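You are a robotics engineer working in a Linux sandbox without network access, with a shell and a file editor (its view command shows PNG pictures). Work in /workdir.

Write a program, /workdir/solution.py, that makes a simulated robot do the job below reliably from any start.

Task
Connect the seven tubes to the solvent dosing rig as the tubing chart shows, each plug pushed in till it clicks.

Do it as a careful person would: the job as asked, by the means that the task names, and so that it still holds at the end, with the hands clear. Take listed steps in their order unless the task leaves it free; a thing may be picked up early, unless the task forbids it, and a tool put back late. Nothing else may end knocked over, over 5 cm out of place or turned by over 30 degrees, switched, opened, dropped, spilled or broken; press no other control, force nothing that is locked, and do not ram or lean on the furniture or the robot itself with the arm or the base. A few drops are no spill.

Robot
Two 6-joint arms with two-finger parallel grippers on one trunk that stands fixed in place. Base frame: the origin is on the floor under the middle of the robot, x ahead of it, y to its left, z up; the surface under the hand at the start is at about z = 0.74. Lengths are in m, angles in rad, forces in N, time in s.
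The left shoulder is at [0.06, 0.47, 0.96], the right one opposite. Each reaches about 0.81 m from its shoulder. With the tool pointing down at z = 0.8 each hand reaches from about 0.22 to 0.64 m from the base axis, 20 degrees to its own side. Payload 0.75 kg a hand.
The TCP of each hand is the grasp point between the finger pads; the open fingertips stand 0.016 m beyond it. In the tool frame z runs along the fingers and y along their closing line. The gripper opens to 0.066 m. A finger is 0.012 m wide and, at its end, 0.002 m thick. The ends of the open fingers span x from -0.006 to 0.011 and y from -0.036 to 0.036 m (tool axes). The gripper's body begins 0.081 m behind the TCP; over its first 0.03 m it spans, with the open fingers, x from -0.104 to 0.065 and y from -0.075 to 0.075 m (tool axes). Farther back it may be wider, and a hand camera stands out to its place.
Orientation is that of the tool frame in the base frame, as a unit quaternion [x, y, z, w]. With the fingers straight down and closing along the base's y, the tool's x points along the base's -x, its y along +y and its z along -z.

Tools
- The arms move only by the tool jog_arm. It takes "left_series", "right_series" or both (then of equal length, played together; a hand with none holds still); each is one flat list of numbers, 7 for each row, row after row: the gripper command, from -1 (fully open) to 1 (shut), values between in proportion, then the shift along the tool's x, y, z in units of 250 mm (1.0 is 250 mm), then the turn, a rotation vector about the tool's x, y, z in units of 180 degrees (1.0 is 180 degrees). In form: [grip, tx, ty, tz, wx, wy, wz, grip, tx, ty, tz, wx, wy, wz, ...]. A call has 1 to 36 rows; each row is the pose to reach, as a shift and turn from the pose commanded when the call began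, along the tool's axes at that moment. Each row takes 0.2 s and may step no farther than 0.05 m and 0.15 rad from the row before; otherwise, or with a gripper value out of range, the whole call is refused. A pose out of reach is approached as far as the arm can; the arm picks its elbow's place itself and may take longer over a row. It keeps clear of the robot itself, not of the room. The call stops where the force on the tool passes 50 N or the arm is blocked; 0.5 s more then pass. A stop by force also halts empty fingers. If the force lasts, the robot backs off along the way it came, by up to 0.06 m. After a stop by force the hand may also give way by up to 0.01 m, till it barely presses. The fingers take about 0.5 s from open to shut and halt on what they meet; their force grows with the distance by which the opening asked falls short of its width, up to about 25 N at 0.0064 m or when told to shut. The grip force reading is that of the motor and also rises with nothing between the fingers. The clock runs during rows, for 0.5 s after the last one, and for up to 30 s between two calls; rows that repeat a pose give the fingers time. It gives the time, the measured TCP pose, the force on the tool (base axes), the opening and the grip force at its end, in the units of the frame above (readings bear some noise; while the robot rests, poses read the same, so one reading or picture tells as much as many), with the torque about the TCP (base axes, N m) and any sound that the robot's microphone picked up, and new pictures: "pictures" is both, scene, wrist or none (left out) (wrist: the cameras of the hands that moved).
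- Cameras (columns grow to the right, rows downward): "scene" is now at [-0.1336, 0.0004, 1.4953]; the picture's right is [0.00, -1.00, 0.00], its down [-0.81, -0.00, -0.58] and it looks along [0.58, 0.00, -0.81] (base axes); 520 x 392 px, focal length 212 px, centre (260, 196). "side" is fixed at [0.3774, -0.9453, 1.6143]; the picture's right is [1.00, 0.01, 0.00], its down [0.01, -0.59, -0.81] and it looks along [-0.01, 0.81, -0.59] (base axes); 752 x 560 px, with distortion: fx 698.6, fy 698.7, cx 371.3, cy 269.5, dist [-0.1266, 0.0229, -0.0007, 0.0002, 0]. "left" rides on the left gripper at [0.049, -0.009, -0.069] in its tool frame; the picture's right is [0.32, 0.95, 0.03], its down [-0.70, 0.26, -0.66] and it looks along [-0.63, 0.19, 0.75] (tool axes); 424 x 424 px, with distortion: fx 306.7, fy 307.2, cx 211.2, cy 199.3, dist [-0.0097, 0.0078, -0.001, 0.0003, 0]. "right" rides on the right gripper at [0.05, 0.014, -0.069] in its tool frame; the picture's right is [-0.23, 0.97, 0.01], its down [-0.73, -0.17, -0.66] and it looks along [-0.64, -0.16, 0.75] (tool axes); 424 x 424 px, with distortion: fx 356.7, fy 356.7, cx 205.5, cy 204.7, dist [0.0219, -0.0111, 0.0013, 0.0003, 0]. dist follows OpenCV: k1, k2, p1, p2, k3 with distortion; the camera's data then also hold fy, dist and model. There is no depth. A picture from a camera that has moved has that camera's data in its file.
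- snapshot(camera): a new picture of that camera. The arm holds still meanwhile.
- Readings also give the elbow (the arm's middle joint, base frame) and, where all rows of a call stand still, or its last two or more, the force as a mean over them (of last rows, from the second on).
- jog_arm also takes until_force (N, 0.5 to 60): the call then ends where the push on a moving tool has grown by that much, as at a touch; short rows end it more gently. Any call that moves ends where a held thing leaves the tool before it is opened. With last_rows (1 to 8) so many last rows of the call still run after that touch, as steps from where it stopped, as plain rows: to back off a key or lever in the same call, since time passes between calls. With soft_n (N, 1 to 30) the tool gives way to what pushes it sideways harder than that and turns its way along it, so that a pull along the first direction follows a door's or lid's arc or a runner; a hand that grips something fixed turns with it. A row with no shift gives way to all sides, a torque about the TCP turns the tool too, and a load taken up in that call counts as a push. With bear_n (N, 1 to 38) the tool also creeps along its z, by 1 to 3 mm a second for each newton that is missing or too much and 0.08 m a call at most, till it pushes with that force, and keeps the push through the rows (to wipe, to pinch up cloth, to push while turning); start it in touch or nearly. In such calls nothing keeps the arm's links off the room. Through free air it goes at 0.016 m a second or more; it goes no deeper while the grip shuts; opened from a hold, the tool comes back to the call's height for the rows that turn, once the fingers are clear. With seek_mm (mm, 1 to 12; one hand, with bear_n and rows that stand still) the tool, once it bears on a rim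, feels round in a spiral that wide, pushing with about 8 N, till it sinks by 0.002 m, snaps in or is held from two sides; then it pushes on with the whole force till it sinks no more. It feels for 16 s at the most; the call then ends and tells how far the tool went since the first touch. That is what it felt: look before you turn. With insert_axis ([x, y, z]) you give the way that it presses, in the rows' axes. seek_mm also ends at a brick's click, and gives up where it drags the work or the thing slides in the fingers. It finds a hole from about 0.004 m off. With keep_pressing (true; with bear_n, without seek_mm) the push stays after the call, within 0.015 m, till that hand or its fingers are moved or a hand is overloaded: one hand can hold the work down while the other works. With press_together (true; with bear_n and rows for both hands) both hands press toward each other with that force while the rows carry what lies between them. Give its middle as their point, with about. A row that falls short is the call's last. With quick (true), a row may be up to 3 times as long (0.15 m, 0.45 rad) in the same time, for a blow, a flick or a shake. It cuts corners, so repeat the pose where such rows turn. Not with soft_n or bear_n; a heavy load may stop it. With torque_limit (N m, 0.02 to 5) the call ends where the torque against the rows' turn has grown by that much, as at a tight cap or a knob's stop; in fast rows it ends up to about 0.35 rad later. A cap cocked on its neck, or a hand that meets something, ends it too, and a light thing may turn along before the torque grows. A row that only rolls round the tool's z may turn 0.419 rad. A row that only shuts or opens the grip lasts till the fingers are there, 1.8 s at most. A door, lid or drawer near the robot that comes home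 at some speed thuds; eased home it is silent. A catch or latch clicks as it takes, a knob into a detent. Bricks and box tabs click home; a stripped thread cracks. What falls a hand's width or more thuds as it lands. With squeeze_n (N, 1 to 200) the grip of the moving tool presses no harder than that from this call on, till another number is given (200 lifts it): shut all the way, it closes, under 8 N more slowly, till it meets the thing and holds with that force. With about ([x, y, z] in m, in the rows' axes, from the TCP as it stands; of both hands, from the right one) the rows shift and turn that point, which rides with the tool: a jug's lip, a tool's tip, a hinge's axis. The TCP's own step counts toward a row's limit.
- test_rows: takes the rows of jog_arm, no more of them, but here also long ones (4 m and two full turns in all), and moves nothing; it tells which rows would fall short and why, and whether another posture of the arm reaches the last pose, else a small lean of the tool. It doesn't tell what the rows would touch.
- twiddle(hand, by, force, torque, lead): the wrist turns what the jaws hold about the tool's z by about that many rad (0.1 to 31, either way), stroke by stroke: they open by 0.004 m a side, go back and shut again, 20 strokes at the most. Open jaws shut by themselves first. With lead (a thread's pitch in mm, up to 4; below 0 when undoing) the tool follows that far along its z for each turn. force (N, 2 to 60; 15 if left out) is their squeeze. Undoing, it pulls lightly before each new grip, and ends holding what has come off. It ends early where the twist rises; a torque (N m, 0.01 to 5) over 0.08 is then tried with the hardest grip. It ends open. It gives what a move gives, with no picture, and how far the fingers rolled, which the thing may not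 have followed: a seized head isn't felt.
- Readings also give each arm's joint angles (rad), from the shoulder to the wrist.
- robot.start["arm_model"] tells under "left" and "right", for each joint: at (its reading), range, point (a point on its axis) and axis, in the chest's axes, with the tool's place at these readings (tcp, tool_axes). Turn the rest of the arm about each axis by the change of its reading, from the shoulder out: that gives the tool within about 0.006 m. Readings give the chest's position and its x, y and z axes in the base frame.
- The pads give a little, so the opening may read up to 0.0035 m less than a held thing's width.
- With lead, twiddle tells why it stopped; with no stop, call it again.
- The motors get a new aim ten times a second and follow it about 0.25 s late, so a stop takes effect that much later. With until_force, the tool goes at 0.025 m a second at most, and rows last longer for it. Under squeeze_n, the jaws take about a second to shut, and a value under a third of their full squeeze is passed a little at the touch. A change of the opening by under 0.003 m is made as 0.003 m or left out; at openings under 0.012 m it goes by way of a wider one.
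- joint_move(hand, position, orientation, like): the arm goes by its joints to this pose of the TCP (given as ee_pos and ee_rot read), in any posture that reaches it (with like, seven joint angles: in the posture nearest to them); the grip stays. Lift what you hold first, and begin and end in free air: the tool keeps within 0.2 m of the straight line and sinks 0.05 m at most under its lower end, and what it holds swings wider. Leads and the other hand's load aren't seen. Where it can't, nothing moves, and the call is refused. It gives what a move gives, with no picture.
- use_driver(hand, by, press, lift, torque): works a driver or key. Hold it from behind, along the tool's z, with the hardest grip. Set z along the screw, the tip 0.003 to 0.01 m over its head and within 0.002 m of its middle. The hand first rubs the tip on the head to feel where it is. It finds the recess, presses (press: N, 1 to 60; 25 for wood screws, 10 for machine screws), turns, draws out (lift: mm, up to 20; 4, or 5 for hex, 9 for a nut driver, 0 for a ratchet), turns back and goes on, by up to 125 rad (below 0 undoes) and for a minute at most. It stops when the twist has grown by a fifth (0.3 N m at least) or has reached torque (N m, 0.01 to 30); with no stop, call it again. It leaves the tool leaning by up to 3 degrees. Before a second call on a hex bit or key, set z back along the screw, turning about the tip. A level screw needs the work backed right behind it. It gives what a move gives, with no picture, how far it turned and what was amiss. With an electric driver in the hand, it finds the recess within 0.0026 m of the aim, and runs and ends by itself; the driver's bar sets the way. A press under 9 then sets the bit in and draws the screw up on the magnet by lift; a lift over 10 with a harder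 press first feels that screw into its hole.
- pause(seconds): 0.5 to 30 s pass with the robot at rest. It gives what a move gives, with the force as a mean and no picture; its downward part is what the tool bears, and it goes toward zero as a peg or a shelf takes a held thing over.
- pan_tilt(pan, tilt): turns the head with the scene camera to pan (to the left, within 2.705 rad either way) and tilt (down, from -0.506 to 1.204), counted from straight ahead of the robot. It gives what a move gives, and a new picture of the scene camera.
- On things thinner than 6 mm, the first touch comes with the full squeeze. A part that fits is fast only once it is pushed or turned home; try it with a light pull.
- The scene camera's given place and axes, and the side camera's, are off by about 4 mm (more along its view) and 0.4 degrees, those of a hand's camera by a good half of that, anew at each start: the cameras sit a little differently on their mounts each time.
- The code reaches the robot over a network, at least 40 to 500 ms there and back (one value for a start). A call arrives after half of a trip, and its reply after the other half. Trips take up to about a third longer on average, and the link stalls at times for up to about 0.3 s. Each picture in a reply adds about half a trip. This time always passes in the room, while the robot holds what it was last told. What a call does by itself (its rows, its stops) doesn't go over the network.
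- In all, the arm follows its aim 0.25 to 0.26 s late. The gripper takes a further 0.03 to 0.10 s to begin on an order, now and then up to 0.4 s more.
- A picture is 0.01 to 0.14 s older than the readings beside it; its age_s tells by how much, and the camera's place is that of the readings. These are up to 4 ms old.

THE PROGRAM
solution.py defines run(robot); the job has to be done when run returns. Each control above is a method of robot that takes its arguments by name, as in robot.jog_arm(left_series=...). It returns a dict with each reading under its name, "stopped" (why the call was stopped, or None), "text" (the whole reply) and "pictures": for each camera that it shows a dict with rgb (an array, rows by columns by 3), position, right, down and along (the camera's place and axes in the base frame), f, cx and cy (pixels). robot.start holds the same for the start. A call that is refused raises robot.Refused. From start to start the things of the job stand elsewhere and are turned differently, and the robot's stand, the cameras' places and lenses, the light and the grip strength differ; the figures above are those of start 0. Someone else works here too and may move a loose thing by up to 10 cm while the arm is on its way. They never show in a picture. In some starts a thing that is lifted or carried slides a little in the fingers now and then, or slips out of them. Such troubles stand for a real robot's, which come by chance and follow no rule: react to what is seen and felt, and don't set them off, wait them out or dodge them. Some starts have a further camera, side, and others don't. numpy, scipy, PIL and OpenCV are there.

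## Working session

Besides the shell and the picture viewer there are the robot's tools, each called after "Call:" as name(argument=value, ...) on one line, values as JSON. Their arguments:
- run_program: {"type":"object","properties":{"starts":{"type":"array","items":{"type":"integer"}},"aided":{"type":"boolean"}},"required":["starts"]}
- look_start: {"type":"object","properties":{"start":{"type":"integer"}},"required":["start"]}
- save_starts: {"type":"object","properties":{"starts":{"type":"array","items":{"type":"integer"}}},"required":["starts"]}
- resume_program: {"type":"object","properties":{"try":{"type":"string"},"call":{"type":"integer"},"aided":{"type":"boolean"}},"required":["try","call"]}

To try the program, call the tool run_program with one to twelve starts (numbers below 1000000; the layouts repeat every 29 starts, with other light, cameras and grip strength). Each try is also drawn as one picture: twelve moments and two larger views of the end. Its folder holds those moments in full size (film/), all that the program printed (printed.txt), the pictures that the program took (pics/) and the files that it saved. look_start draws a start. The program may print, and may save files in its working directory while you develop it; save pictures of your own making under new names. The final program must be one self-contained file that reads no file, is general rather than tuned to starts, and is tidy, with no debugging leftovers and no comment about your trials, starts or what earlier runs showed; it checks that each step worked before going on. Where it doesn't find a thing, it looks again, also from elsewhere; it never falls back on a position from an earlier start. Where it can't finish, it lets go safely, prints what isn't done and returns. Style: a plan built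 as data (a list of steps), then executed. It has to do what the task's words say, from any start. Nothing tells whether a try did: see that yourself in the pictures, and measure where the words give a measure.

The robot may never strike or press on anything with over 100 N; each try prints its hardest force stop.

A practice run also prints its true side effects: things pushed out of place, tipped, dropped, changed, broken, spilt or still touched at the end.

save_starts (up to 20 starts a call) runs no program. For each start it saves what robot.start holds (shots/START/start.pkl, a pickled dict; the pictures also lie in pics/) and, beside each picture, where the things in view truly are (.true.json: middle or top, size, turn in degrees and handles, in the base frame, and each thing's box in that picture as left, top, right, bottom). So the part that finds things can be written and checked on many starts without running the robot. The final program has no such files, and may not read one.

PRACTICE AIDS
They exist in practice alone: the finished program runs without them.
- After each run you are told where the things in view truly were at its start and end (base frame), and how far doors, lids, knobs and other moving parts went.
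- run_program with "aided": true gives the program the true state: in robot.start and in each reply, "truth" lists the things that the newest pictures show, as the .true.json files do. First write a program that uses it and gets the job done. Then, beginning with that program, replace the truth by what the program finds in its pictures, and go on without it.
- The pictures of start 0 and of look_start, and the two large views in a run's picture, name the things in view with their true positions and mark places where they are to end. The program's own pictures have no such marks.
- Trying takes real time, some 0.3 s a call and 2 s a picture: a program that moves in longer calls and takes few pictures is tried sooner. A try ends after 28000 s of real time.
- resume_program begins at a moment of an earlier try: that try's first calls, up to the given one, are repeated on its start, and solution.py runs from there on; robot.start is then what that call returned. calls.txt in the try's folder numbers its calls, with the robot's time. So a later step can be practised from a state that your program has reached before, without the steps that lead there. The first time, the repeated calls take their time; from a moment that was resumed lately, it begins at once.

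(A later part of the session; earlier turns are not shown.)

Call:
run_program(starts=[3722,2900,4335,4744], aided=true)

```text
start 3722: the program ran to its end; ended at 1697 s after 725 calls; force stops 0; side effects: none; picture: runs/020_start3722/film.png
truly, at the start (base frame, m): red tube middle [0.379, 0.246, 0.75]; red tube plug middle [0.459, 0.459, 0.754], turned -15.0 degrees; red tube plug middle [0.381, 0.032, 0.754], turned 28.0 degrees; orange tube middle [0.303, 0.096, 0.75]; orange tube plug middle [0.275, 0.318, 0.754], turned 14.0 degrees; orange tube plug middle [0.274, -0.124, 0.754], turned -12.0 degrees; yellow tube middle [0.505, 0.188, 0.75]; yellow tube plug middle [0.513, 0.415, 0.754], turned 11.0 degrees; yellow tube plug middle [0.453, -0.036, 0.754], turned -10.0 degrees; green tube middle [0.334, 0.106, 0.753]; green tube plug middle [0.369, 0.333, 0.754], turned -16.0 degrees; green tube plug middle [0.332, -0.123, 0.754], turned -5.0 degrees; blue tube middle [0.504, 0.058, 0.751]; blue tube plug middle [0.475, 0.284, 0.754], turned 1.0 degrees; blue tube plug middle [0.474, -0.158, 0.754], turned -34.0 degrees; purple tube middle [0.32, 0.223, 0.752]
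truly, at the end (base frame, m): red tube middle [0.447, 0.354, 0.767]; red tube plug middle [0.556, 0.456, 0.791], turned -90.0 degrees; red tube plug middle [0.554, 0.249, 0.791], turned 90.0 degrees; orange tube middle [0.444, 0.321, 0.771]; orange tube plug middle [0.556, 0.396, 0.791], turned -90.0 degrees; orange tube plug middle [0.554, 0.218, 0.791], turned 91.0 degrees; yellow tube middle [0.437, 0.304, 0.769]; yellow tube plug middle [0.555, 0.337, 0.791], turned -90.0 degrees; yellow tube plug middle [0.555, 0.28, 0.791], turned 90.0 degrees; green tube middle [0.444, 0.05, 0.77]; green tube plug middle [0.554, 0.157, 0.791], turned -88.0 degrees; green tube plug middle [0.552, -0.045, 0.791], turned 90.0 degrees; blue tube middle [0.459, 0.045, 0.768]; blue tube plug middle [0.554, 0.188, 0.791], turned -90.0 degrees; blue tube plug middle [0.552, -0.105, 0.792], turned 89.0 degrees; purple tube middle [0.456, -0.018, 0.773]
Setback with the green tube: another tube lies across the plug
Setback with the green tube: another tube lies across the plug
All seven tubes are connected as the chart shows.

start 2900: the program ran to its end; ended at 2175 s after 920 calls; force stops 8, the hardest at 66 N; side effects: none; picture: runs/020_start2900/film.png
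truly, at the start (base frame, m): red tube middle [0.348, 0.199, 0.744]; red tube plug middle [0.344, 0.394, 0.746], turned -61.0 degrees; red tube plug middle [0.368, -0.01, 0.746], turned -30.0 degrees; orange tube middle [0.237, 0.024, 0.742]; orange tube plug middle [0.237, 0.241, 0.746], turned 27.0 degrees; orange tube plug middle [0.23, -0.181, 0.746], turned 49.0 degrees; yellow tube middle [0.433, 0.16, 0.742]; yellow tube plug middle [0.49, 0.378, 0.746], turned -23.0 degrees; yellow tube plug middle [0.376, -0.059, 0.746], turned -30.0 degrees; green tube middle [0.339, 0.037, 0.747]; green tube plug middle [0.3, 0.258, 0.746], turned 16.0 degrees; green tube plug middle [0.356, -0.193, 0.746], turned -175.0 degrees; blue tube middle [0.444, 0.065, 0.744]; blue tube plug middle [0.487, 0.288, 0.746], turned -7.0 degrees; blue tube plug middle [0.442, -0.161, 0.746], turned -5.0 degrees; purple tube middle [0.275, 0.22, 0.742]
truly, at the end (base frame, m): red tube middle [0.396, 0.314, 0.765]; red tube plug middle [0.506, 0.433, 0.784], turned -90.0 degrees; red tube plug middle [0.503, 0.223, 0.784], turned 89.0 degrees; orange tube middle [0.391, 0.294, 0.761]; orange tube plug middle [0.505, 0.373, 0.784], turned -89.0 degrees; orange tube plug middle [0.503, 0.192, 0.784], turned 89.0 degrees; yellow tube middle [0.401, 0.323, 0.762]; yellow tube plug middle [0.504, 0.313, 0.784], turned -86.0 degrees; yellow tube plug middle [0.504, 0.254, 0.784], turned 89.0 degrees; green tube middle [0.393, 0.02, 0.761]; green tube plug middle [0.502, 0.13, 0.784], turned -90.0 degrees; green tube plug middle [0.499, -0.076, 0.784], turned -94.0 degrees; blue tube middle [0.409, 0.013, 0.759]; blue tube plug middle [0.503, 0.161, 0.785], turned -93.0 degrees; blue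 tube plug middle [0.499, -0.136, 0.784], turned 89.0 degrees; purple tube middle [0.406, -0.044, 0.762]
Setback with the green tube: another tube lies across the plug
Setback with the green tube: another tube lies across the plug
Setback: the left arm was stopped: stopped in row 4 (left hand): the force on the tool passed its limit at 52 N (the readings are from after the stop); the commanded pose is now the measured one
Setback: the left arm was stopped: stopped in row 3 (left hand): the force on the tool passed its limit at 63 N (the readings are from after the stop); the commanded pose is now the measured one
Setback: the left arm was stopped: stopped in row 3 (left hand): the force on the tool passed its limit at 62 N (the readings are from after the stop); the commanded pose is now the measured one
Setback: the left arm was stopped: stopped in row 3 (left hand): the force on the tool passed its limit at 66 N (the readings are from after the stop); the commanded pose is now the measured one
Setback: the left arm was stopped: stopped in row 3 (left hand): the force on the tool passed its limit at 63 N (the readings are from after the stop); the commanded pose is now the measured one
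Setback: the left arm was stopped: stopped in row 3 (left hand): the force on the tool passed its limit at 65 N (the readings are from after the stop); the commanded pose is now the measured one
Setback: the left arm was stopped: stopped in row 3 (left hand): the force on the tool passed its limit at 63 N (the readings are from after the stop); the commanded pose is now the measured one
Setback: the left arm was stopped: stopped in row 3 (left hand): the force on the tool passed its limit at 60 N (the readings are from after the stop); the commanded pose is now the measured one
Stopped: no way to go on was found
Not done: connect and check the tubes; clear the hands

start 4335: the program ran to its end; ended at 1417 s after 532 calls; force stops 8, the hardest at 65 N; side effects: none; picture: runs/020_start4335/film.png
truly, at the start (base frame, m): red tube middle [0.395, 0.218, 0.743]; red tube plug middle [0.429, 0.438, 0.746], turned -24.0 degrees; red tube plug middle [0.431, -0.006, 0.746], turned 5.0 degrees; orange tube middle [0.301, 0.1, 0.743]; orange tube plug middle [0.286, 0.332, 0.746], turned 4.0 degrees; orange tube plug middle [0.318, -0.131, 0.746], turned 4.0 degrees; yellow tube middle [0.492, 0.323, 0.743]; yellow tube plug middle [0.443, 0.55, 0.746], turned 12.0 degrees; yellow tube plug middle [0.541, 0.097, 0.746], turned 12.0 degrees; green tube middle [0.354, 0.107, 0.743]; green tube plug middle [0.343, 0.339, 0.746], turned 2.0 degrees; green tube plug middle [0.368, -0.125, 0.746], turned 3.0 degrees; blue tube middle [0.48, 0.12, 0.744]; blue tube plug middle [0.526, 0.344, 0.747], turned -23.0 degrees; blue tube plug middle [0.456, -0.109, 0.746], turned -14.0 degrees; purple tube middle [0.331, 0.282, 0.743]
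truly, at the end (base frame, m): red tube middle [0.431, 0.373, 0.761]; red tube plug middle [0.538, 0.485, 0.785], turned -89.0 degrees; red tube plug middle [0.544, 0.271, 0.785], turned 92.0 degrees; orange tube middle [0.428, 0.331, 0.766]; orange tube plug middle [0.54, 0.423, 0.785], turned -88.0 degrees; orange tube plug middle [0.544, 0.24, 0.786], turned 90.0 degrees; yellow tube middle [0.424, 0.326, 0.762]; yellow tube plug middle [0.54, 0.362, 0.785], turned -88.0 degrees; yellow tube plug middle [0.543, 0.303, 0.785], turned 93.0 degrees; green tube middle [0.437, 0.069, 0.763]; green tube plug middle [0.546, 0.176, 0.785], turned -85.0 degrees; green tube plug middle [0.55, -0.034, 0.785], turned 93.0 degrees; blue tube middle [0.457, 0.054, 0.761]; blue tube plug middle [0.545, 0.208, 0.785], turned -89.0 degrees; blue tube plug middle [0.552, -0.094, 0.785], turned 94.0 degrees; purple tube middle [0.455, -0.008, 0.77]
Setback with the green tube: another tube lies across the plug
Setback with the green tube: another tube lies across the plug
Setback: the left arm was stopped: stopped in row 4 (left hand): the force on the tool passed its limit at 57 N (the readings are from after the stop); the commanded pose is now the measured one
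Setback: the left arm was stopped: stopped in row 3 (left hand): the force on the tool passed its limit at 62 N (the readings are from after the stop); the commanded pose is now the measured one
Setback: the left arm was stopped: stopped in row 3 (left hand): the force on the tool passed its limit at 62 N (the readings are from after the stop); the commanded pose is now the measured one
Setback: the left arm was stopped: stopped in row 3 (left hand): the force on the tool passed its limit at 64 N (the readings are from after the stop); the commanded pose is now the measured one
Setback: the left arm was stopped: stopped in row 3 (left hand): the force on the tool passed its limit at 59 N (the readings are from after the stop); the commanded pose is now the measured one
Setback: the left arm was stopped: stopped in row 3 (left hand): the force on the tool passed its limit at 64 N (the readings are from after the stop); the commanded pose is now the measured one
Setback: the left arm was stopped: stopped in row 3 (left hand): the force on the tool passed its limit at 58 N (the readings are from after the stop); the commanded pose is now the measured one
Setback: the left arm was stopped: stopped in row 3 (left hand): the force on the tool passed its limit at 65 N (the readings are from after the stop); the commanded pose is now the measured one
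Stopped: no way to go on was found
Not done: connect and check the tubes; clear the hands

start 4744: the program ran to its end; ended at 1903 s after 748 calls; force stops 0; side effects: none; picture: runs/020_start4744/film.png
truly, at the start (base frame, m): red tube middle [0.438, 0.258, 0.741]; red tube plug middle [0.47, 0.487, 0.745], turned -8.0 degrees; red tube plug middle [0.401, 0.029, 0.745], turned -5.0 degrees; orange tube middle [0.321, 0.021, 0.741]; orange tube plug middle [0.257, 0.236, 0.745], turned 16.0 degrees; orange tube plug middle [0.302, -0.199, 0.745], turned -30.0 degrees; yellow tube middle [0.422, 0.155, 0.743]; yellow tube plug middle [0.443, 0.386, 0.745], turned 173.0 degrees; yellow tube plug middle [0.404, -0.076, 0.745], turned -6.0 degrees; green tube middle [0.379, 0.09, 0.742]; green tube plug middle [0.354, 0.32, 0.745], turned 6.0 degrees; green tube plug middle [0.399, -0.141, 0.745], turned 6.0 degrees; blue tube middle [0.475, 0.162, 0.741]; blue tube plug middle [0.496, 0.388, 0.745], turned -20.0 degrees; blue tube plug middle [0.493, -0.068, 0.745], turned 0.0 degrees; purple tube middle [0.368, 0.207, 0.741]
truly, at the end (base frame, m): red tube middle [0.438, 0.354, 0.761]; red tube plug middle [0.543, 0.466, 0.783], turned -94.0 degrees; red tube plug middle [0.552, 0.256, 0.783], turned 92.0 degrees; orange tube middle [0.437, 0.299, 0.761]; orange tube plug middle [0.546, 0.406, 0.784], turned -92.0 degrees; orange tube plug middle [0.554, 0.225, 0.783], turned 92.0 degrees; yellow tube middle [0.436, 0.299, 0.763]; yellow tube plug middle [0.548, 0.346, 0.783], turned 93.0 degrees; yellow tube plug middle [0.551, 0.287, 0.784], turned 92.0 degrees; green tube middle [0.454, 0.04, 0.76]; green tube plug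 middle [0.556, 0.162, 0.783], turned -88.0 degrees; green tube plug middle [0.564, -0.044, 0.783], turned 99.0 degrees; blue tube middle [0.469, 0.04, 0.759]; blue tube plug middle [0.555, 0.194, 0.783], turned -88.0 degrees; blue tube plug middle [0.567, -0.105, 0.783], turned 92.0 degrees; purple tube middle [0.468, -0.021, 0.767]
Setback with the black tube: the fingers hold no plug
Setback with the green tube: another tube lies across the plug
Setback with the green tube: another tube lies across the plug
All seven tubes are connected as the chart shows.
```

```bash
cd /workdir; ls runs | tail -8; grep -n -E "PRESS|SETBACK|stop|Stop" runs/020_start2900/out.txt | head -60; wc -l src/*.py
```

```text
017_start4539
017_start4744
018_start3722
019_start3722
020_start2900
020_start3722
020_start4335
020_start4744
132:[213 573.7] SETBACK green another tube lies across the plug 
163:[266 730.0] SETBACK green another tube lies across the plug 
390:[673 1716.2] PRESS purple tube to tank 6
404:[692 1752.0] PRESS blue tube to tank 5
410:[702 1771.0]    !! jog_arm stopped in row 8 (right hand): the arm was blocked; the commanded pose is now the measured one 
419:[711 1787.1] PRESS green tube to tank 4
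424:[720 1803.6]    !! jog_arm stopped in row 8 (right hand): the arm was blocked; the commanded pose is now the measured one 
426:[721 1805.3]    !! jog_arm stopped in row 6 (right hand): the arm was blocked; the commanded pose is now the measured one 
435:[730 1821.4] PRESS black tube to pump IN
439:[737 1834.6]    !! jog_arm stopped in row 8 (right hand): the arm was blocked; the commanded pose is now the measured one 
441:[738 1836.3]    !! jog_arm stopped in row 6 (right hand): the arm was blocked; the commanded pose is now the measured one 
443:[739 1837.8]    !! jog_arm stopped in row 5 (right hand): the arm was blocked; the commanded pose is now the measured one 
452:[749 1859.4] PRESS black tube to valve OUT
457:[757 1875.1]    !! jog_arm stopped in row 9 (left hand): the arm was blocked; the commanded pose is now the measured one 
459:[758 1876.9]    !! jog_arm stopped in row 6 (left hand): the arm was blocked; the commanded pose is now the measured one 
468:[767 1893.0] PRESS purple tube to valve 6
474:[778 1913.4]    !! jog_arm stopped in row 5 (left hand): the arm was blocked; the commanded pose is now the measured one 
483:[787 1929.4] PRESS green tube to valve 5
489:[797 1948.8]    !! jog_arm stopped in row 9 (left hand): the arm was blocked; the commanded pose is now the measured one 
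498:[806 1964.6] PRESS blue tube to valve 4
512:[825 2000.2] PRESS orange tube to valve 3
526:[844 2035.6] PRESS red tube to valve 2
540:[863 2071.2] PRESS yellow tube to valve 1
554:[882 2106.4] PRESS yellow tube to tank 3
555:[884 2109.9]    !! jog_arm stopped in row 4 (left hand): the force on the tool passed its limit at 52 N (the readings are from after the stop); the commanded pose is now the measured one 
556:[884 2109.9] SETBACK None the left arm was stopped: stopped in row 4 (left hand): the force on the tool passed its limit at 52 N (the readings are from after the stop); the commanded pose is now the measured one 
560:[887 2115.9] PRESS red tube to tank 1
561:[889 2118.8]    !! jog_arm stopped in row 3 (left hand): the force on the tool passed its limit at 63 N (the readings are from after the stop); the commanded pose is now the measured one 
562:[889 2118.8] SETBACK None the left arm was stopped: stopped in row 3 (left hand): the force on the tool passed its limit at 63 N (the readings are from after the stop); the commanded pose is now the measured one 
566:[892 2124.7] PRESS red tube to tank 1
567:[894 2127.8]    !! jog_arm stopped in row 3 (left hand): the force on the tool passed its limit at 62 N (the readings are from after the stop); the commanded pose is now the measured one 
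568:[894 2127.8] SETBACK None the left arm was stopped: stopped in row 3 (left hand): the force on the tool passed its limit at 62 N (the readings are from after the stop); the commanded pose is now the measured one 
572:[897 2133.6] PRESS red tube to tank 1
573:[899 2136.5]    !! jog_arm stopped in row 3 (left hand): the force on the tool passed its limit at 66 N (the readings are from after the stop); the commanded pose is now the measured one 
574:[899 2136.5] SETBACK None the left arm was stopped: stopped in row 3 (left hand): the force on the tool passed its limit at 66 N (the readings are from after the stop); the commanded pose is now the measured one 
578:[902 2142.3] PRESS red tube to tank 1
579:[904 2145.2]    !! jog_arm stopped in row 3 (left hand): the force on the tool passed its limit at 63 N (the readings are from after the stop); the commanded pose is now the measured one 
580:[904 2145.2] SETBACK None the left arm was stopped: stopped in row 3 (left hand): the force on the tool passed its limit at 63 N (the readings are from after the stop); the commanded pose is now the measured one 
584:[907 2151.0] PRESS red tube to tank 1
585:[909 2153.8]    !! jog_arm stopped in row 3 (left hand): the force on the tool passed its limit at 65 N (the readings are from after the stop); the commanded pose is now the measured one 
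586:[909 2153.8] SETBACK None the left arm was stopped: stopped in row 3 (left hand): the force on the tool passed its limit at 65 N (the readings are from after the stop); the commanded pose is now the measured one 
590:[912 2159.6] PRESS red tube to tank 1
591:[914 2162.5]    !! jog_arm stopped in row 3 (left hand): the force on the tool passed its limit at 63 N (the readings are from after the stop); the commanded pose is now the measured one 
592:[914 2162.5] SETBACK None the left arm was stopped: stopped in row 3 (left hand): the force on the tool passed its limit at 63 N (the readings are from after the stop); the commanded pose is now the measured one 
596:[917 2168.4] PRESS red tube to tank 1
597:[919 2171.3]    !! jog_arm stopped in row 3 (left hand): the force on the tool passed its limit at 60 N (the readings are from after the stop); the commanded pose is now the measured one 
598:[919 2171.3] SETBACK None the left arm was stopped: stopped in row 3 (left hand): the force on the tool passed its limit at 60 N (the readings are from after the stop); the commanded pose is now the measured one 
   180 src/a_head.py
   120 src/b_rig.py
   339 src/c_arm.py
   247 src/d_see.py
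   246 src/e_tubes.py
   304 src/f_hand.py
   258 src/g_plan.py
   298 src/h_job.py
  1992 total
```

```bash
cd /workdir; cat src/h_job.py
```

```text
# -------------------------------------------------------------------- the job

PORT_NAMES = ("tank 1", "tank 2", "tank 3", *(f"valve {n}" for n in range(1, 7)), "valve OUT", "pump IN",
              "tank 4", "tank 5", "tank 6")
LATCHED_DEPTH, FLUSH_DEPTH = 6.0 * MM, 7.9 * MM
MOST_ROUNDS, MOST_SEARCHES = 70, 8

# Views of the rig for calibration, as (port, distance, yaw, pitch in degrees).
RIG_VIEWS = {
    "left": [(2, 0.36, 0, 10), (3, 0.28, -0.15, 15), (1, 0.23, 0.5, 15), (0, 0.16, 0, 22), (2, 0.16, 0, 28),
             (5, 0.24, -0.65, 15), (5, 0.16, 0, 30), (9, 0.17, 0, 38), (6, 0.22, 0.6, 15)],
    "right": [(12, 0.36, 0, 10), (11, 0.28, 0.15, 15), (12, 0.23, -0.55, 15), (13, 0.16, 0, 28),
              (11, 0.16, 0, 30), (10, 0.17, 0, 38), (9, 0.2, 0.3, 30), (11, 0.24, 0.7, 15)]}


@dataclass(frozen=True)
class Connection:
    """One plug of a tube and the port that it belongs in."""
    colour: str
    port: int

    def __str__(self):
        return f"{self.colour} tube to {PORT_NAMES[self.port]}"


class Job:
    def __init__(self, robot):
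        self.robot = robot
        self.space = Workspace(robot)
        self.hands = Handling(self.space)
        self.overview = None
        self.calibration = None
        self.connections = []
        self.edges = []
        self.planner = Planner(self.hands)
        self.busy = self.space.arms[0]

    @property
    def rig(self):
        return self.space.rig

    @property
    def port_colours(self):
        return [connection.colour for connection in self.connections]

    def open_connections(self):
        return [c for c in self.connections if c.port not in self.space.seated]

    def made_connections(self):
        return [c for c in self.connections if c.port in self.space.seated]

    def use(self, arm):
        """One arm works at a time; the other waits at the side."""
        self.space.rest(self.space.other(arm))
        self.busy = arm
        return arm

    # -- getting ready

    def stand_clear(self):
        for arm in self.space.arms:
            rest = self.space.rest_posture(arm)
            try:
                arm.swing_to(rest)
            except Setback:
                self.hands.shift(arm, 0.08 * UP)
                arm.play([arm.aim_for(rest)])
                arm.swing_to(rest)

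    def find_rig(self):
        for pan, tilt in ((0.1, 0.85), (0.4, 0.7), (-0.3, 0.7), (0.0, 1.0)):
            self.overview = Picture(self.robot.pan_tilt(pan=pan, tilt=tilt)["pictures"]["scene"])
            rig, tanks = spot_rig(self.overview)
            note('rig', rig.state, tanks)
            if tanks > 2.2:
                self.space.rig = rig
                self.calibration = Calibration(self.space)
                return
        raise Setback("the rig wasn't found")

    def calibrate(self, arm):
        self.use(arm)
        for turned in (0.0, 0.2, -0.2):
            marks = 0
            for port, distance, yaw, pitch in RIG_VIEWS[arm.name]:
                with suppress(Setback):
                    view = self.space.look(arm, self.rig.port(port) + 0.02 * UP, distance,
                                           self.rig.yaw + yaw + turned, pitch * DEG)
                    marks += self.calibration.add(arm, view)
            self.calibration.add_fingers(arm)
            note('cal', marks, len(self.calibration.tips), self.rig.state, np.round(arm.error[:6] / DEG, 1), round(self.calibration.miss, 2), rig=self.rig.state, err=[a.error for a in self.space.arms], fingers=[a.fingers for a in self.space.arms])
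            if marks >= 15 and self.calibration.miss < 2:
                return
        raise Setback(f"the {arm.name} camera didn't make out the ports")

    def study_chart(self):
        middle = spot_chart(self.overview, self.rig)
        views = ((0.5, 0.0), (0.53, -0.07), (0.53, 0.07), (0.42, 0.0), (0.53, -0.16), (0.53, 0.16))
        for arm, (distance, y) in product(self.space.arms, views):
            with suppress(Setback):
                view = self.space.look(self.use(arm), chart_points(self.rig, 0.2, middle + y), distance,
                                       self.rig.yaw - 0.3 * arm.side, 55 * DEG, sight=(0.026, 0, 0.017))
                colours = read_chart(view, self.rig, middle + y)
                note('chart', round(middle, 2), colours and ''.join(c[-1] if c == BLACK else c[0] for c in colours))
                if colours:
                    self.connections = [Connection(colour, port) for port, colour in enumerate(colours)]
                    return
        raise Setback("the chart couldn't be read")

    # -- seeing how the tubes lie

    def survey(self, attempt):
        """The tubes as seen along the rig from both sides, and the table's edge; each attempt looks from elsewhere."""
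        rig, views = self.rig, []
        x, turned = ((-0.15, 0), (-0.11, 0.3), (-0.19, -0.3))[attempt % 3]
        for arm in (self.busy, self.space.other(self.busy)):
            target = raised(rig, complex(x, 0.035 + 0.285 * arm.side), 0)
            views.append(self.space.look(arm, target, 0.47, rig.yaw - (1.5 - turned) * arm.side, -22 * DEG,
                                         sight=(-0.02, 0, 0.017)))
        table = TableMap(rig, views, self.edges)
        tubes = [table.tube(colour, self.port_colours, self.space.seated) for colour in COLOURS]
        unseen = [tube.line[end] for tube in tubes if tube for end in tube.loose if end not in tube.plugs]
        for spot in unseen[:2]:
            with suppress(Setback):
                target = raised(rig, spot, 0)
                arm = self.use(self.hands.nearest_first(target)[0])
                views.append(self.space.look(arm, target, 0.3, rig.yaw - 0.5 * arm.side, -5 * DEG,
                                             sight=(0.012, 0, 0.017)))
        if unseen:
            table = TableMap(rig, views, self.edges)
            tubes = [table.tube(colour, self.port_colours, self.space.seated) for colour in COLOURS]
        note('survey', attempt, len(views), ' '.join(f"{t.colour[:3]}{round(length(t.line) * 100)}{'?' * (len(t.loose) - len(t.plugs))}" for t in tubes if t), round(table.edge, 3), lines={t.colour: t.line for t in tubes if t}, seated=self.space.seated, views=len(views))
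        return [tube for tube in tubes if tube], table.edge

    def look_closely(self, move):
        """The move worked out anew from a close look at its node, and the plug seen there if it is an end."""
        arm, rig, tube = self.use(move.arm), self.rig, move.tube
        across = arm.chain.pose(move.posture)[1][:, 1]
        yaw = rig.yaw if move.kind == "rake" else np.arctan2(-across[0], across[1])
        target = raised(rig, move.spot, PLUG_HEIGHT)
        view = self.space.look(arm, target, 0.19, yaw, 5 * DEG, sight=(0.016, 0, 0.017))
        if move.node in ENDS:
            likely_axis = heading(tube.plugs[move.node].yaw)
            plug = next(iter(find_plugs(view, rig, tube.colour, tube.ports.values(), target, likely_axis)), None)
            seen = plug and (plug.place, plug.yaw)
        else:
            plug, seen = None, find_stretch(view, rig, tube.colour, move.spot)
        if not seen:
            raise Setback("the tube isn't where it was seen")
        note('close', tube.colour, np.round((seen[0] - target) * 1e3, 1), plug and round(wrap(plug.yaw - tube.plugs[move.node].yaw) / DEG), 'match', plug and round(plug.match, 2), 'crowd', round(sum(ramp(distance_to(o.line, move.spot), 0.018, 0.008) for o in self.planner.others(tube)), 2), place=seen[0], yaw=seen[1])
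        move = self.planner.work_out(move, *seen)
        if not move:
            raise Setback("the tube can't be taken as it lies")
        return move, plug

    # -- doing it

    def make(self, move, plug):
        arm = self.use(move.arm)
        if move.kind == "rake":
            self.hands.rake(arm, move.posture, move.goal)
        elif move.kind == "drag":
            self.hands.drag(arm, move.posture, move.goal, PICK_OPENING if plug else TUBE_OPENING,
                            0.1 if self.planner.hanging(move.tube) else 0.03)
        else:
            port = move.tube.ports[move.node]
            self.hands.pick(arm, plug, move.posture)
            self.hands.insert(arm, port)
            self.space.seated.add(port)

    def put_aside(self, tube, end):
        """Lay a held plug down where it lies free and its tube has no urge to spring away."""
        arm, rig = self.busy, self.rig
        spots = np.add.outer(np.arange(-0.24, -0.1, 0.04), 1j * np.arange(-0.42, 0.5, 0.04))
        goals, yaws = map(np.ravel, np.meshgrid(spots, np.array([-90, -50, 0, 50, 90]) * DEG))
        loops = np.tile(loop_between(tube.ports), (len(goals), 1))
        lines = drawn(loops, np.full(len(goals), end), goals, yaws, tube.seated)
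        costs = (self.planner.awkwardness(tube, lines, end, tube.seated) + 6 * abs(lines[:, end] - goals)
                 + 0.5 * abs(goals - SEATS[tube.ports[end]]))
        for other in self.planner.others(tube):
            costs += 0.6 * ramp(distance_to(other.line, lines[:, end]), 0.04, 0.01)
        for node in tube.seated:
            costs += 5 * ramp(abs(goals - tube.line[node]), TUBE_LENGTH - 0.07, TUBE_LENGTH - 0.03)
        pitches = np.clip(arm.hold.pitch, [5 * DEG, 25 * DEG], [45 * DEG, 35 * DEG])
        for i, pitch in product(np.argsort(costs)[:80], pitches):
            posture = self.hands.pick_posture(arm, raised(rig, goals[i], 0), rig.yaw + yaws[i], pitch, 0)
            if posture is not None:
                note('aside', np.round(goals[i], 2), round(yaws[i] / DEG), round(costs[i], 2))
                self.hands.lay_down(arm, posture, CARRY_HEIGHT)
                return

    def recover(self, move=None):
        """Lay down whatever the working hand holds and lift it clear."""
        arm = self.busy
        if move and arm.hold and arm.gap > 8 * MM:
            with suppress(Setback):
                self.put_aside(move.tube, move.node)
        if arm.opening == SHUT and arm.gap > 0.8 * MM:
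            with suppress(Setback):
                self.hands.shift(arm, -max(0.0, self.rig.local(arm.place)[0] + 0.11) * self.rig.inward)
                self.hands.shift(arm, (self.rig.table + 6 * MM + tip_drop(arm.axes, LOOSE_OPENING) - arm.place[2]) * UP)
        for _ in range(3):
            if arm.opening == SHUT or arm.place[2] < self.rig.table + 0.06:
                with suppress(Setback):
                    self.hands.let_go(arm, 0.07 * UP)

    def depth_in(self, connection):
        """How deep its plug is seen to sit, or None; a doubt is checked from other sides."""
        arm, depths = self.use(self.hands.nearest_first(self.rig.port(connection.port))[0]), []
        for yaw in (0.0, -0.45, 0.45):
            view = self.space.look(arm, self.rig.port(connection.port) - 0.015 * self.rig.inward, 0.18,
                                   self.rig.yaw + yaw * arm.side, 10 * DEG)
            depth = seat_depth(view, self.rig, connection.colour, connection.port)
            note('depth', connection, depth and round(depth * 1e3, 1))
            depths += [] if depth is None else [depth]
            if (depth or 0) > FLUSH_DEPTH or (depth is None and connection.port not in self.space.seated):
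                break
        return max(depths, default=None)

    def inspect(self, connections):
        """Look at these ports; a plug that stands proud is pressed home, and one that hangs loose is put in anew."""
        for connection in connections:
            colour, port, depth = connection.colour, connection.port, self.depth_in(connection)
            if port in self.space.seated and LATCHED_DEPTH < (depth or 0) < FLUSH_DEPTH:
                note('PRESS', connection)
                self.hands.take_at_port(self.busy, colour, port, depth).push()
                self.hands.leave_port(self.busy)
                depth = self.depth_in(connection)
            if port in self.space.seated and (depth or 0) > LATCHED_DEPTH:
                continue
            self.space.seated.discard(port)
            if depth is not None:
                self.hands.take_at_port(self.busy, colour, port, depth).back_out()
                self.hands.insert(self.busy, port)
                self.space.seated.add(port)

    def popped(self):
        """Whether a plug has been heard to come out."""
        return sum(arm.heard("pop") for arm in self.space.arms) > 0

    def connect_all(self):
        """Look, plan and make the plan's first move, till every plug has clicked and is seen to sit."""
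        searches = 0
        for _ in range(MOST_ROUNDS):
            move = None
            searches += 1
            try:
                if self.popped() or not self.open_connections():
                    self.inspect(self.made_connections()[::int(self.busy.side)])
                elif searches == MOST_SEARCHES // 2:
                    self.inspect(self.open_connections())
                if not self.open_connections() and not self.popped():
                    return
                move = self.planner.next_move(*self.survey(searches - 1))
                if move:
                    searches = 0
                    note('MOVE', move.kind, move.tube.colour, 'tube to', PORT_NAMES[move.tube.ports[ENDS[move.node > 7]]], move.arm.name, move.node, np.round(move.spot, 3), np.round(move.shift, 2), round(move.turn / DEG), spot=move.spot, shift=move.shift)
                    self.planner.remember(move)
                    self.make(*self.look_closely(move))
            except Exception as trouble:
                note('SETBACK', move and move.tube.colour, trouble, '' if isinstance(trouble, Setback) else _tb.format_exc())
                print(f"Setback{f' with the {move.tube.colour} tube' if move else ''}: {trouble}")
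                self.recover(move)
            if searches >= MOST_SEARCHES:
                raise Setback("no way to go on was found")
        raise Setback("it took too many moves")

    def clear_hands(self):
        self.recover()
        for arm in (self.busy, self.space.other(self.busy)):
            self.space.rest(arm)

    def give_up(self, steps_left, trouble):
        with suppress(Exception):
            self.clear_hands()
        print(f"Stopped: {trouble}")
        print("Not done:", "; ".join(map(str, self.open_connections() or steps_left)))


def run(robot):
    job = Job(robot)
    left, right = job.space.arms
    plan = [("stand clear", job.stand_clear, ()),
            ("find the rig", job.find_rig, ()),
            ("calibrate the right arm", job.calibrate, (right,)),
            ("calibrate the left arm", job.calibrate, (left,)),
            ("read the chart", job.study_chart, ()),
            ("connect and check the tubes", job.connect_all, ()),
            ("clear the hands", job.clear_hands, ())]
    for done, (_, step, arguments) in enumerate(plan):
        try:
            step(*arguments)
        except Exception as trouble:
            note('GIVEUP', _tb.format_exc())
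            return job.give_up([name for name, _, _ in plan[done:]], trouble)
    print("All seven tubes are connected as the chart shows.")
```

```bash
cd /workdir; sed -n 536,568p runs/020_start2900/out.txt | cut -c1-240; echo ------; grep -n -E "PRESS|SETBACK" runs/020_start4335/out.txt | cut -c1-160 | head -30
```

```text
[860 2065.0] depth red tube to valve 2 9.7
[861 2066.9] depth yellow tube to valve 1 9.7
[862 2068.6] depth yellow tube to valve 1 10.0
[863 2071.2] depth yellow tube to valve 1 9.6
[863 2071.2] PRESS yellow tube to valve 1
[867 2076.9] lowered [-0.4  0.2 -0.4] [ 0.2  0.4 -0.2] [0.5, -0.8, 1.9]
[869 2080.8]  push 13 [10.  -0.   0.2] [-14.3, 0.7, -10.2] 0.0115
[870 2083.2]  push 19 [10.1 -0.1  0.3] [-18.6, 2.6, -7.1] 0.0115
[871 2085.6]  push 25 [10.3 -0.   0.5] [-26.4, 3.1, -6.1] 0.0115
[872 2088.1]  push 31 [10.4 -0.   0.5] [-29.9, 1.3, -8.1] 0.0115
[873 2090.5]  push 36 [10.4 -0.1  0.5] [-29.3, 1.6, -9.6] 0.0115
[874 2092.1]  slack [10.   0.1  0.7]
[877 2095.8] depth yellow tube to valve 1 9.6
[878 2097.6] depth yellow tube to valve 1 10.2
[879 2100.2] depth yellow tube to valve 1 9.7
[880 2102.1] depth yellow tube to tank 3 9.6
[881 2103.8] depth yellow tube to tank 3 10.0
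[882 2106.4] depth yellow tube to tank 3 9.2
[882 2106.4] PRESS yellow tube to tank 3
[884 2109.9]    !! jog_arm stopped in row 4 (left hand): the force on the tool passed its limit at 52 N (the readings are from after the stop); the commanded pose is now the measured one 
[884 2109.9] SETBACK None the left arm was stopped: stopped in row 4 (left hand): the force on the tool passed its limit at 52 N (the readings are from after the stop); the commanded pose is now the measured one 
[885 2111.5] depth red tube to tank 1 10.3
[886 2113.3] depth red tube to tank 1 9.9
[887 2115.9] depth red tube to tank 1 9.8
[887 2115.9] PRESS red tube to tank 1
[889 2118.8]    !! jog_arm stopped in row 3 (left hand): the force on the tool passed its limit at 63 N (the readings are from after the stop); the commanded pose is now the measured one 
[889 2118.8] SETBACK None the left arm was stopped: stopped in row 3 (left hand): the force on the tool passed its limit at 63 N (the readings are from after the stop); the commanded pose is now the measured one 
[890 2120.3] depth red tube to tank 1 9.9
[891 2122.1] depth red tube to tank 1 9.8
[892 2124.7] depth red tube to tank 1 9.7
[892 2124.7] PRESS red tube to tank 1
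[894 2127.8]    !! jog_arm stopped in row 3 (left hand): the force on the tool passed its limit at 62 N (the readings are from after the stop); the commanded pose is now the measured one 
[894 2127.8] SETBACK None the left arm was stopped: stopped in row 3 (left hand): the force on the tool passed its limit at 62 N (the readings are from after the stop); the commanded pose is now the measured one 
------
172:[282 787.5] SETBACK green another tube lies across the plug 
199:[319 889.3] SETBACK green another tube lies across the plug 
304:[476 1297.5] PRESS red tube to tank 1
318:[494 1336.5] PRESS orange tube to tank 2
320:[496 1340.5] SETBACK None the left arm was stopped: stopped in row 4 (left hand): the force on the tool passed its limit at 57 N (the readings are from afte
324:[499 1347.0] PRESS red tube to tank 1
326:[501 1350.6] SETBACK None the left arm was stopped: stopped in row 3 (left hand): the force on the tool passed its limit at 62 N (the readings are from afte
330:[504 1357.4] PRESS red tube to tank 1
332:[506 1360.9] SETBACK None the left arm was stopped: stopped in row 3 (left hand): the force on the tool passed its limit at 62 N (the readings are from afte
336:[509 1367.6] PRESS red tube to tank 1
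338:[511 1371.3] SETBACK None the left arm was stopped: stopped in row 3 (left hand): the force on the tool passed its limit at 64 N (the readings are from afte
342:[514 1378.2] PRESS red tube to tank 1
344:[516 1381.8] SETBACK None the left arm was stopped: stopped in row 3 (left hand): the force on the tool passed its limit at 59 N (the readings are from afte
348:[519 1388.6] PRESS red tube to tank 1
350:[521 1392.2] SETBACK None the left arm was stopped: stopped in row 3 (left hand): the force on the tool passed its limit at 64 N (the readings are from afte
354:[524 1398.9] PRESS red tube to tank 1
356:[526 1402.5] SETBACK None the left arm was stopped: stopped in row 3 (left hand): the force on the tool passed its limit at 58 N (the readings are from afte
360:[529 1409.2] PRESS red tube to tank 1
362:[531 1412.8] SETBACK None the left arm was stopped: stopped in row 3 (left hand): the force on the tool passed its limit at 65 N (the readings are from afte
```

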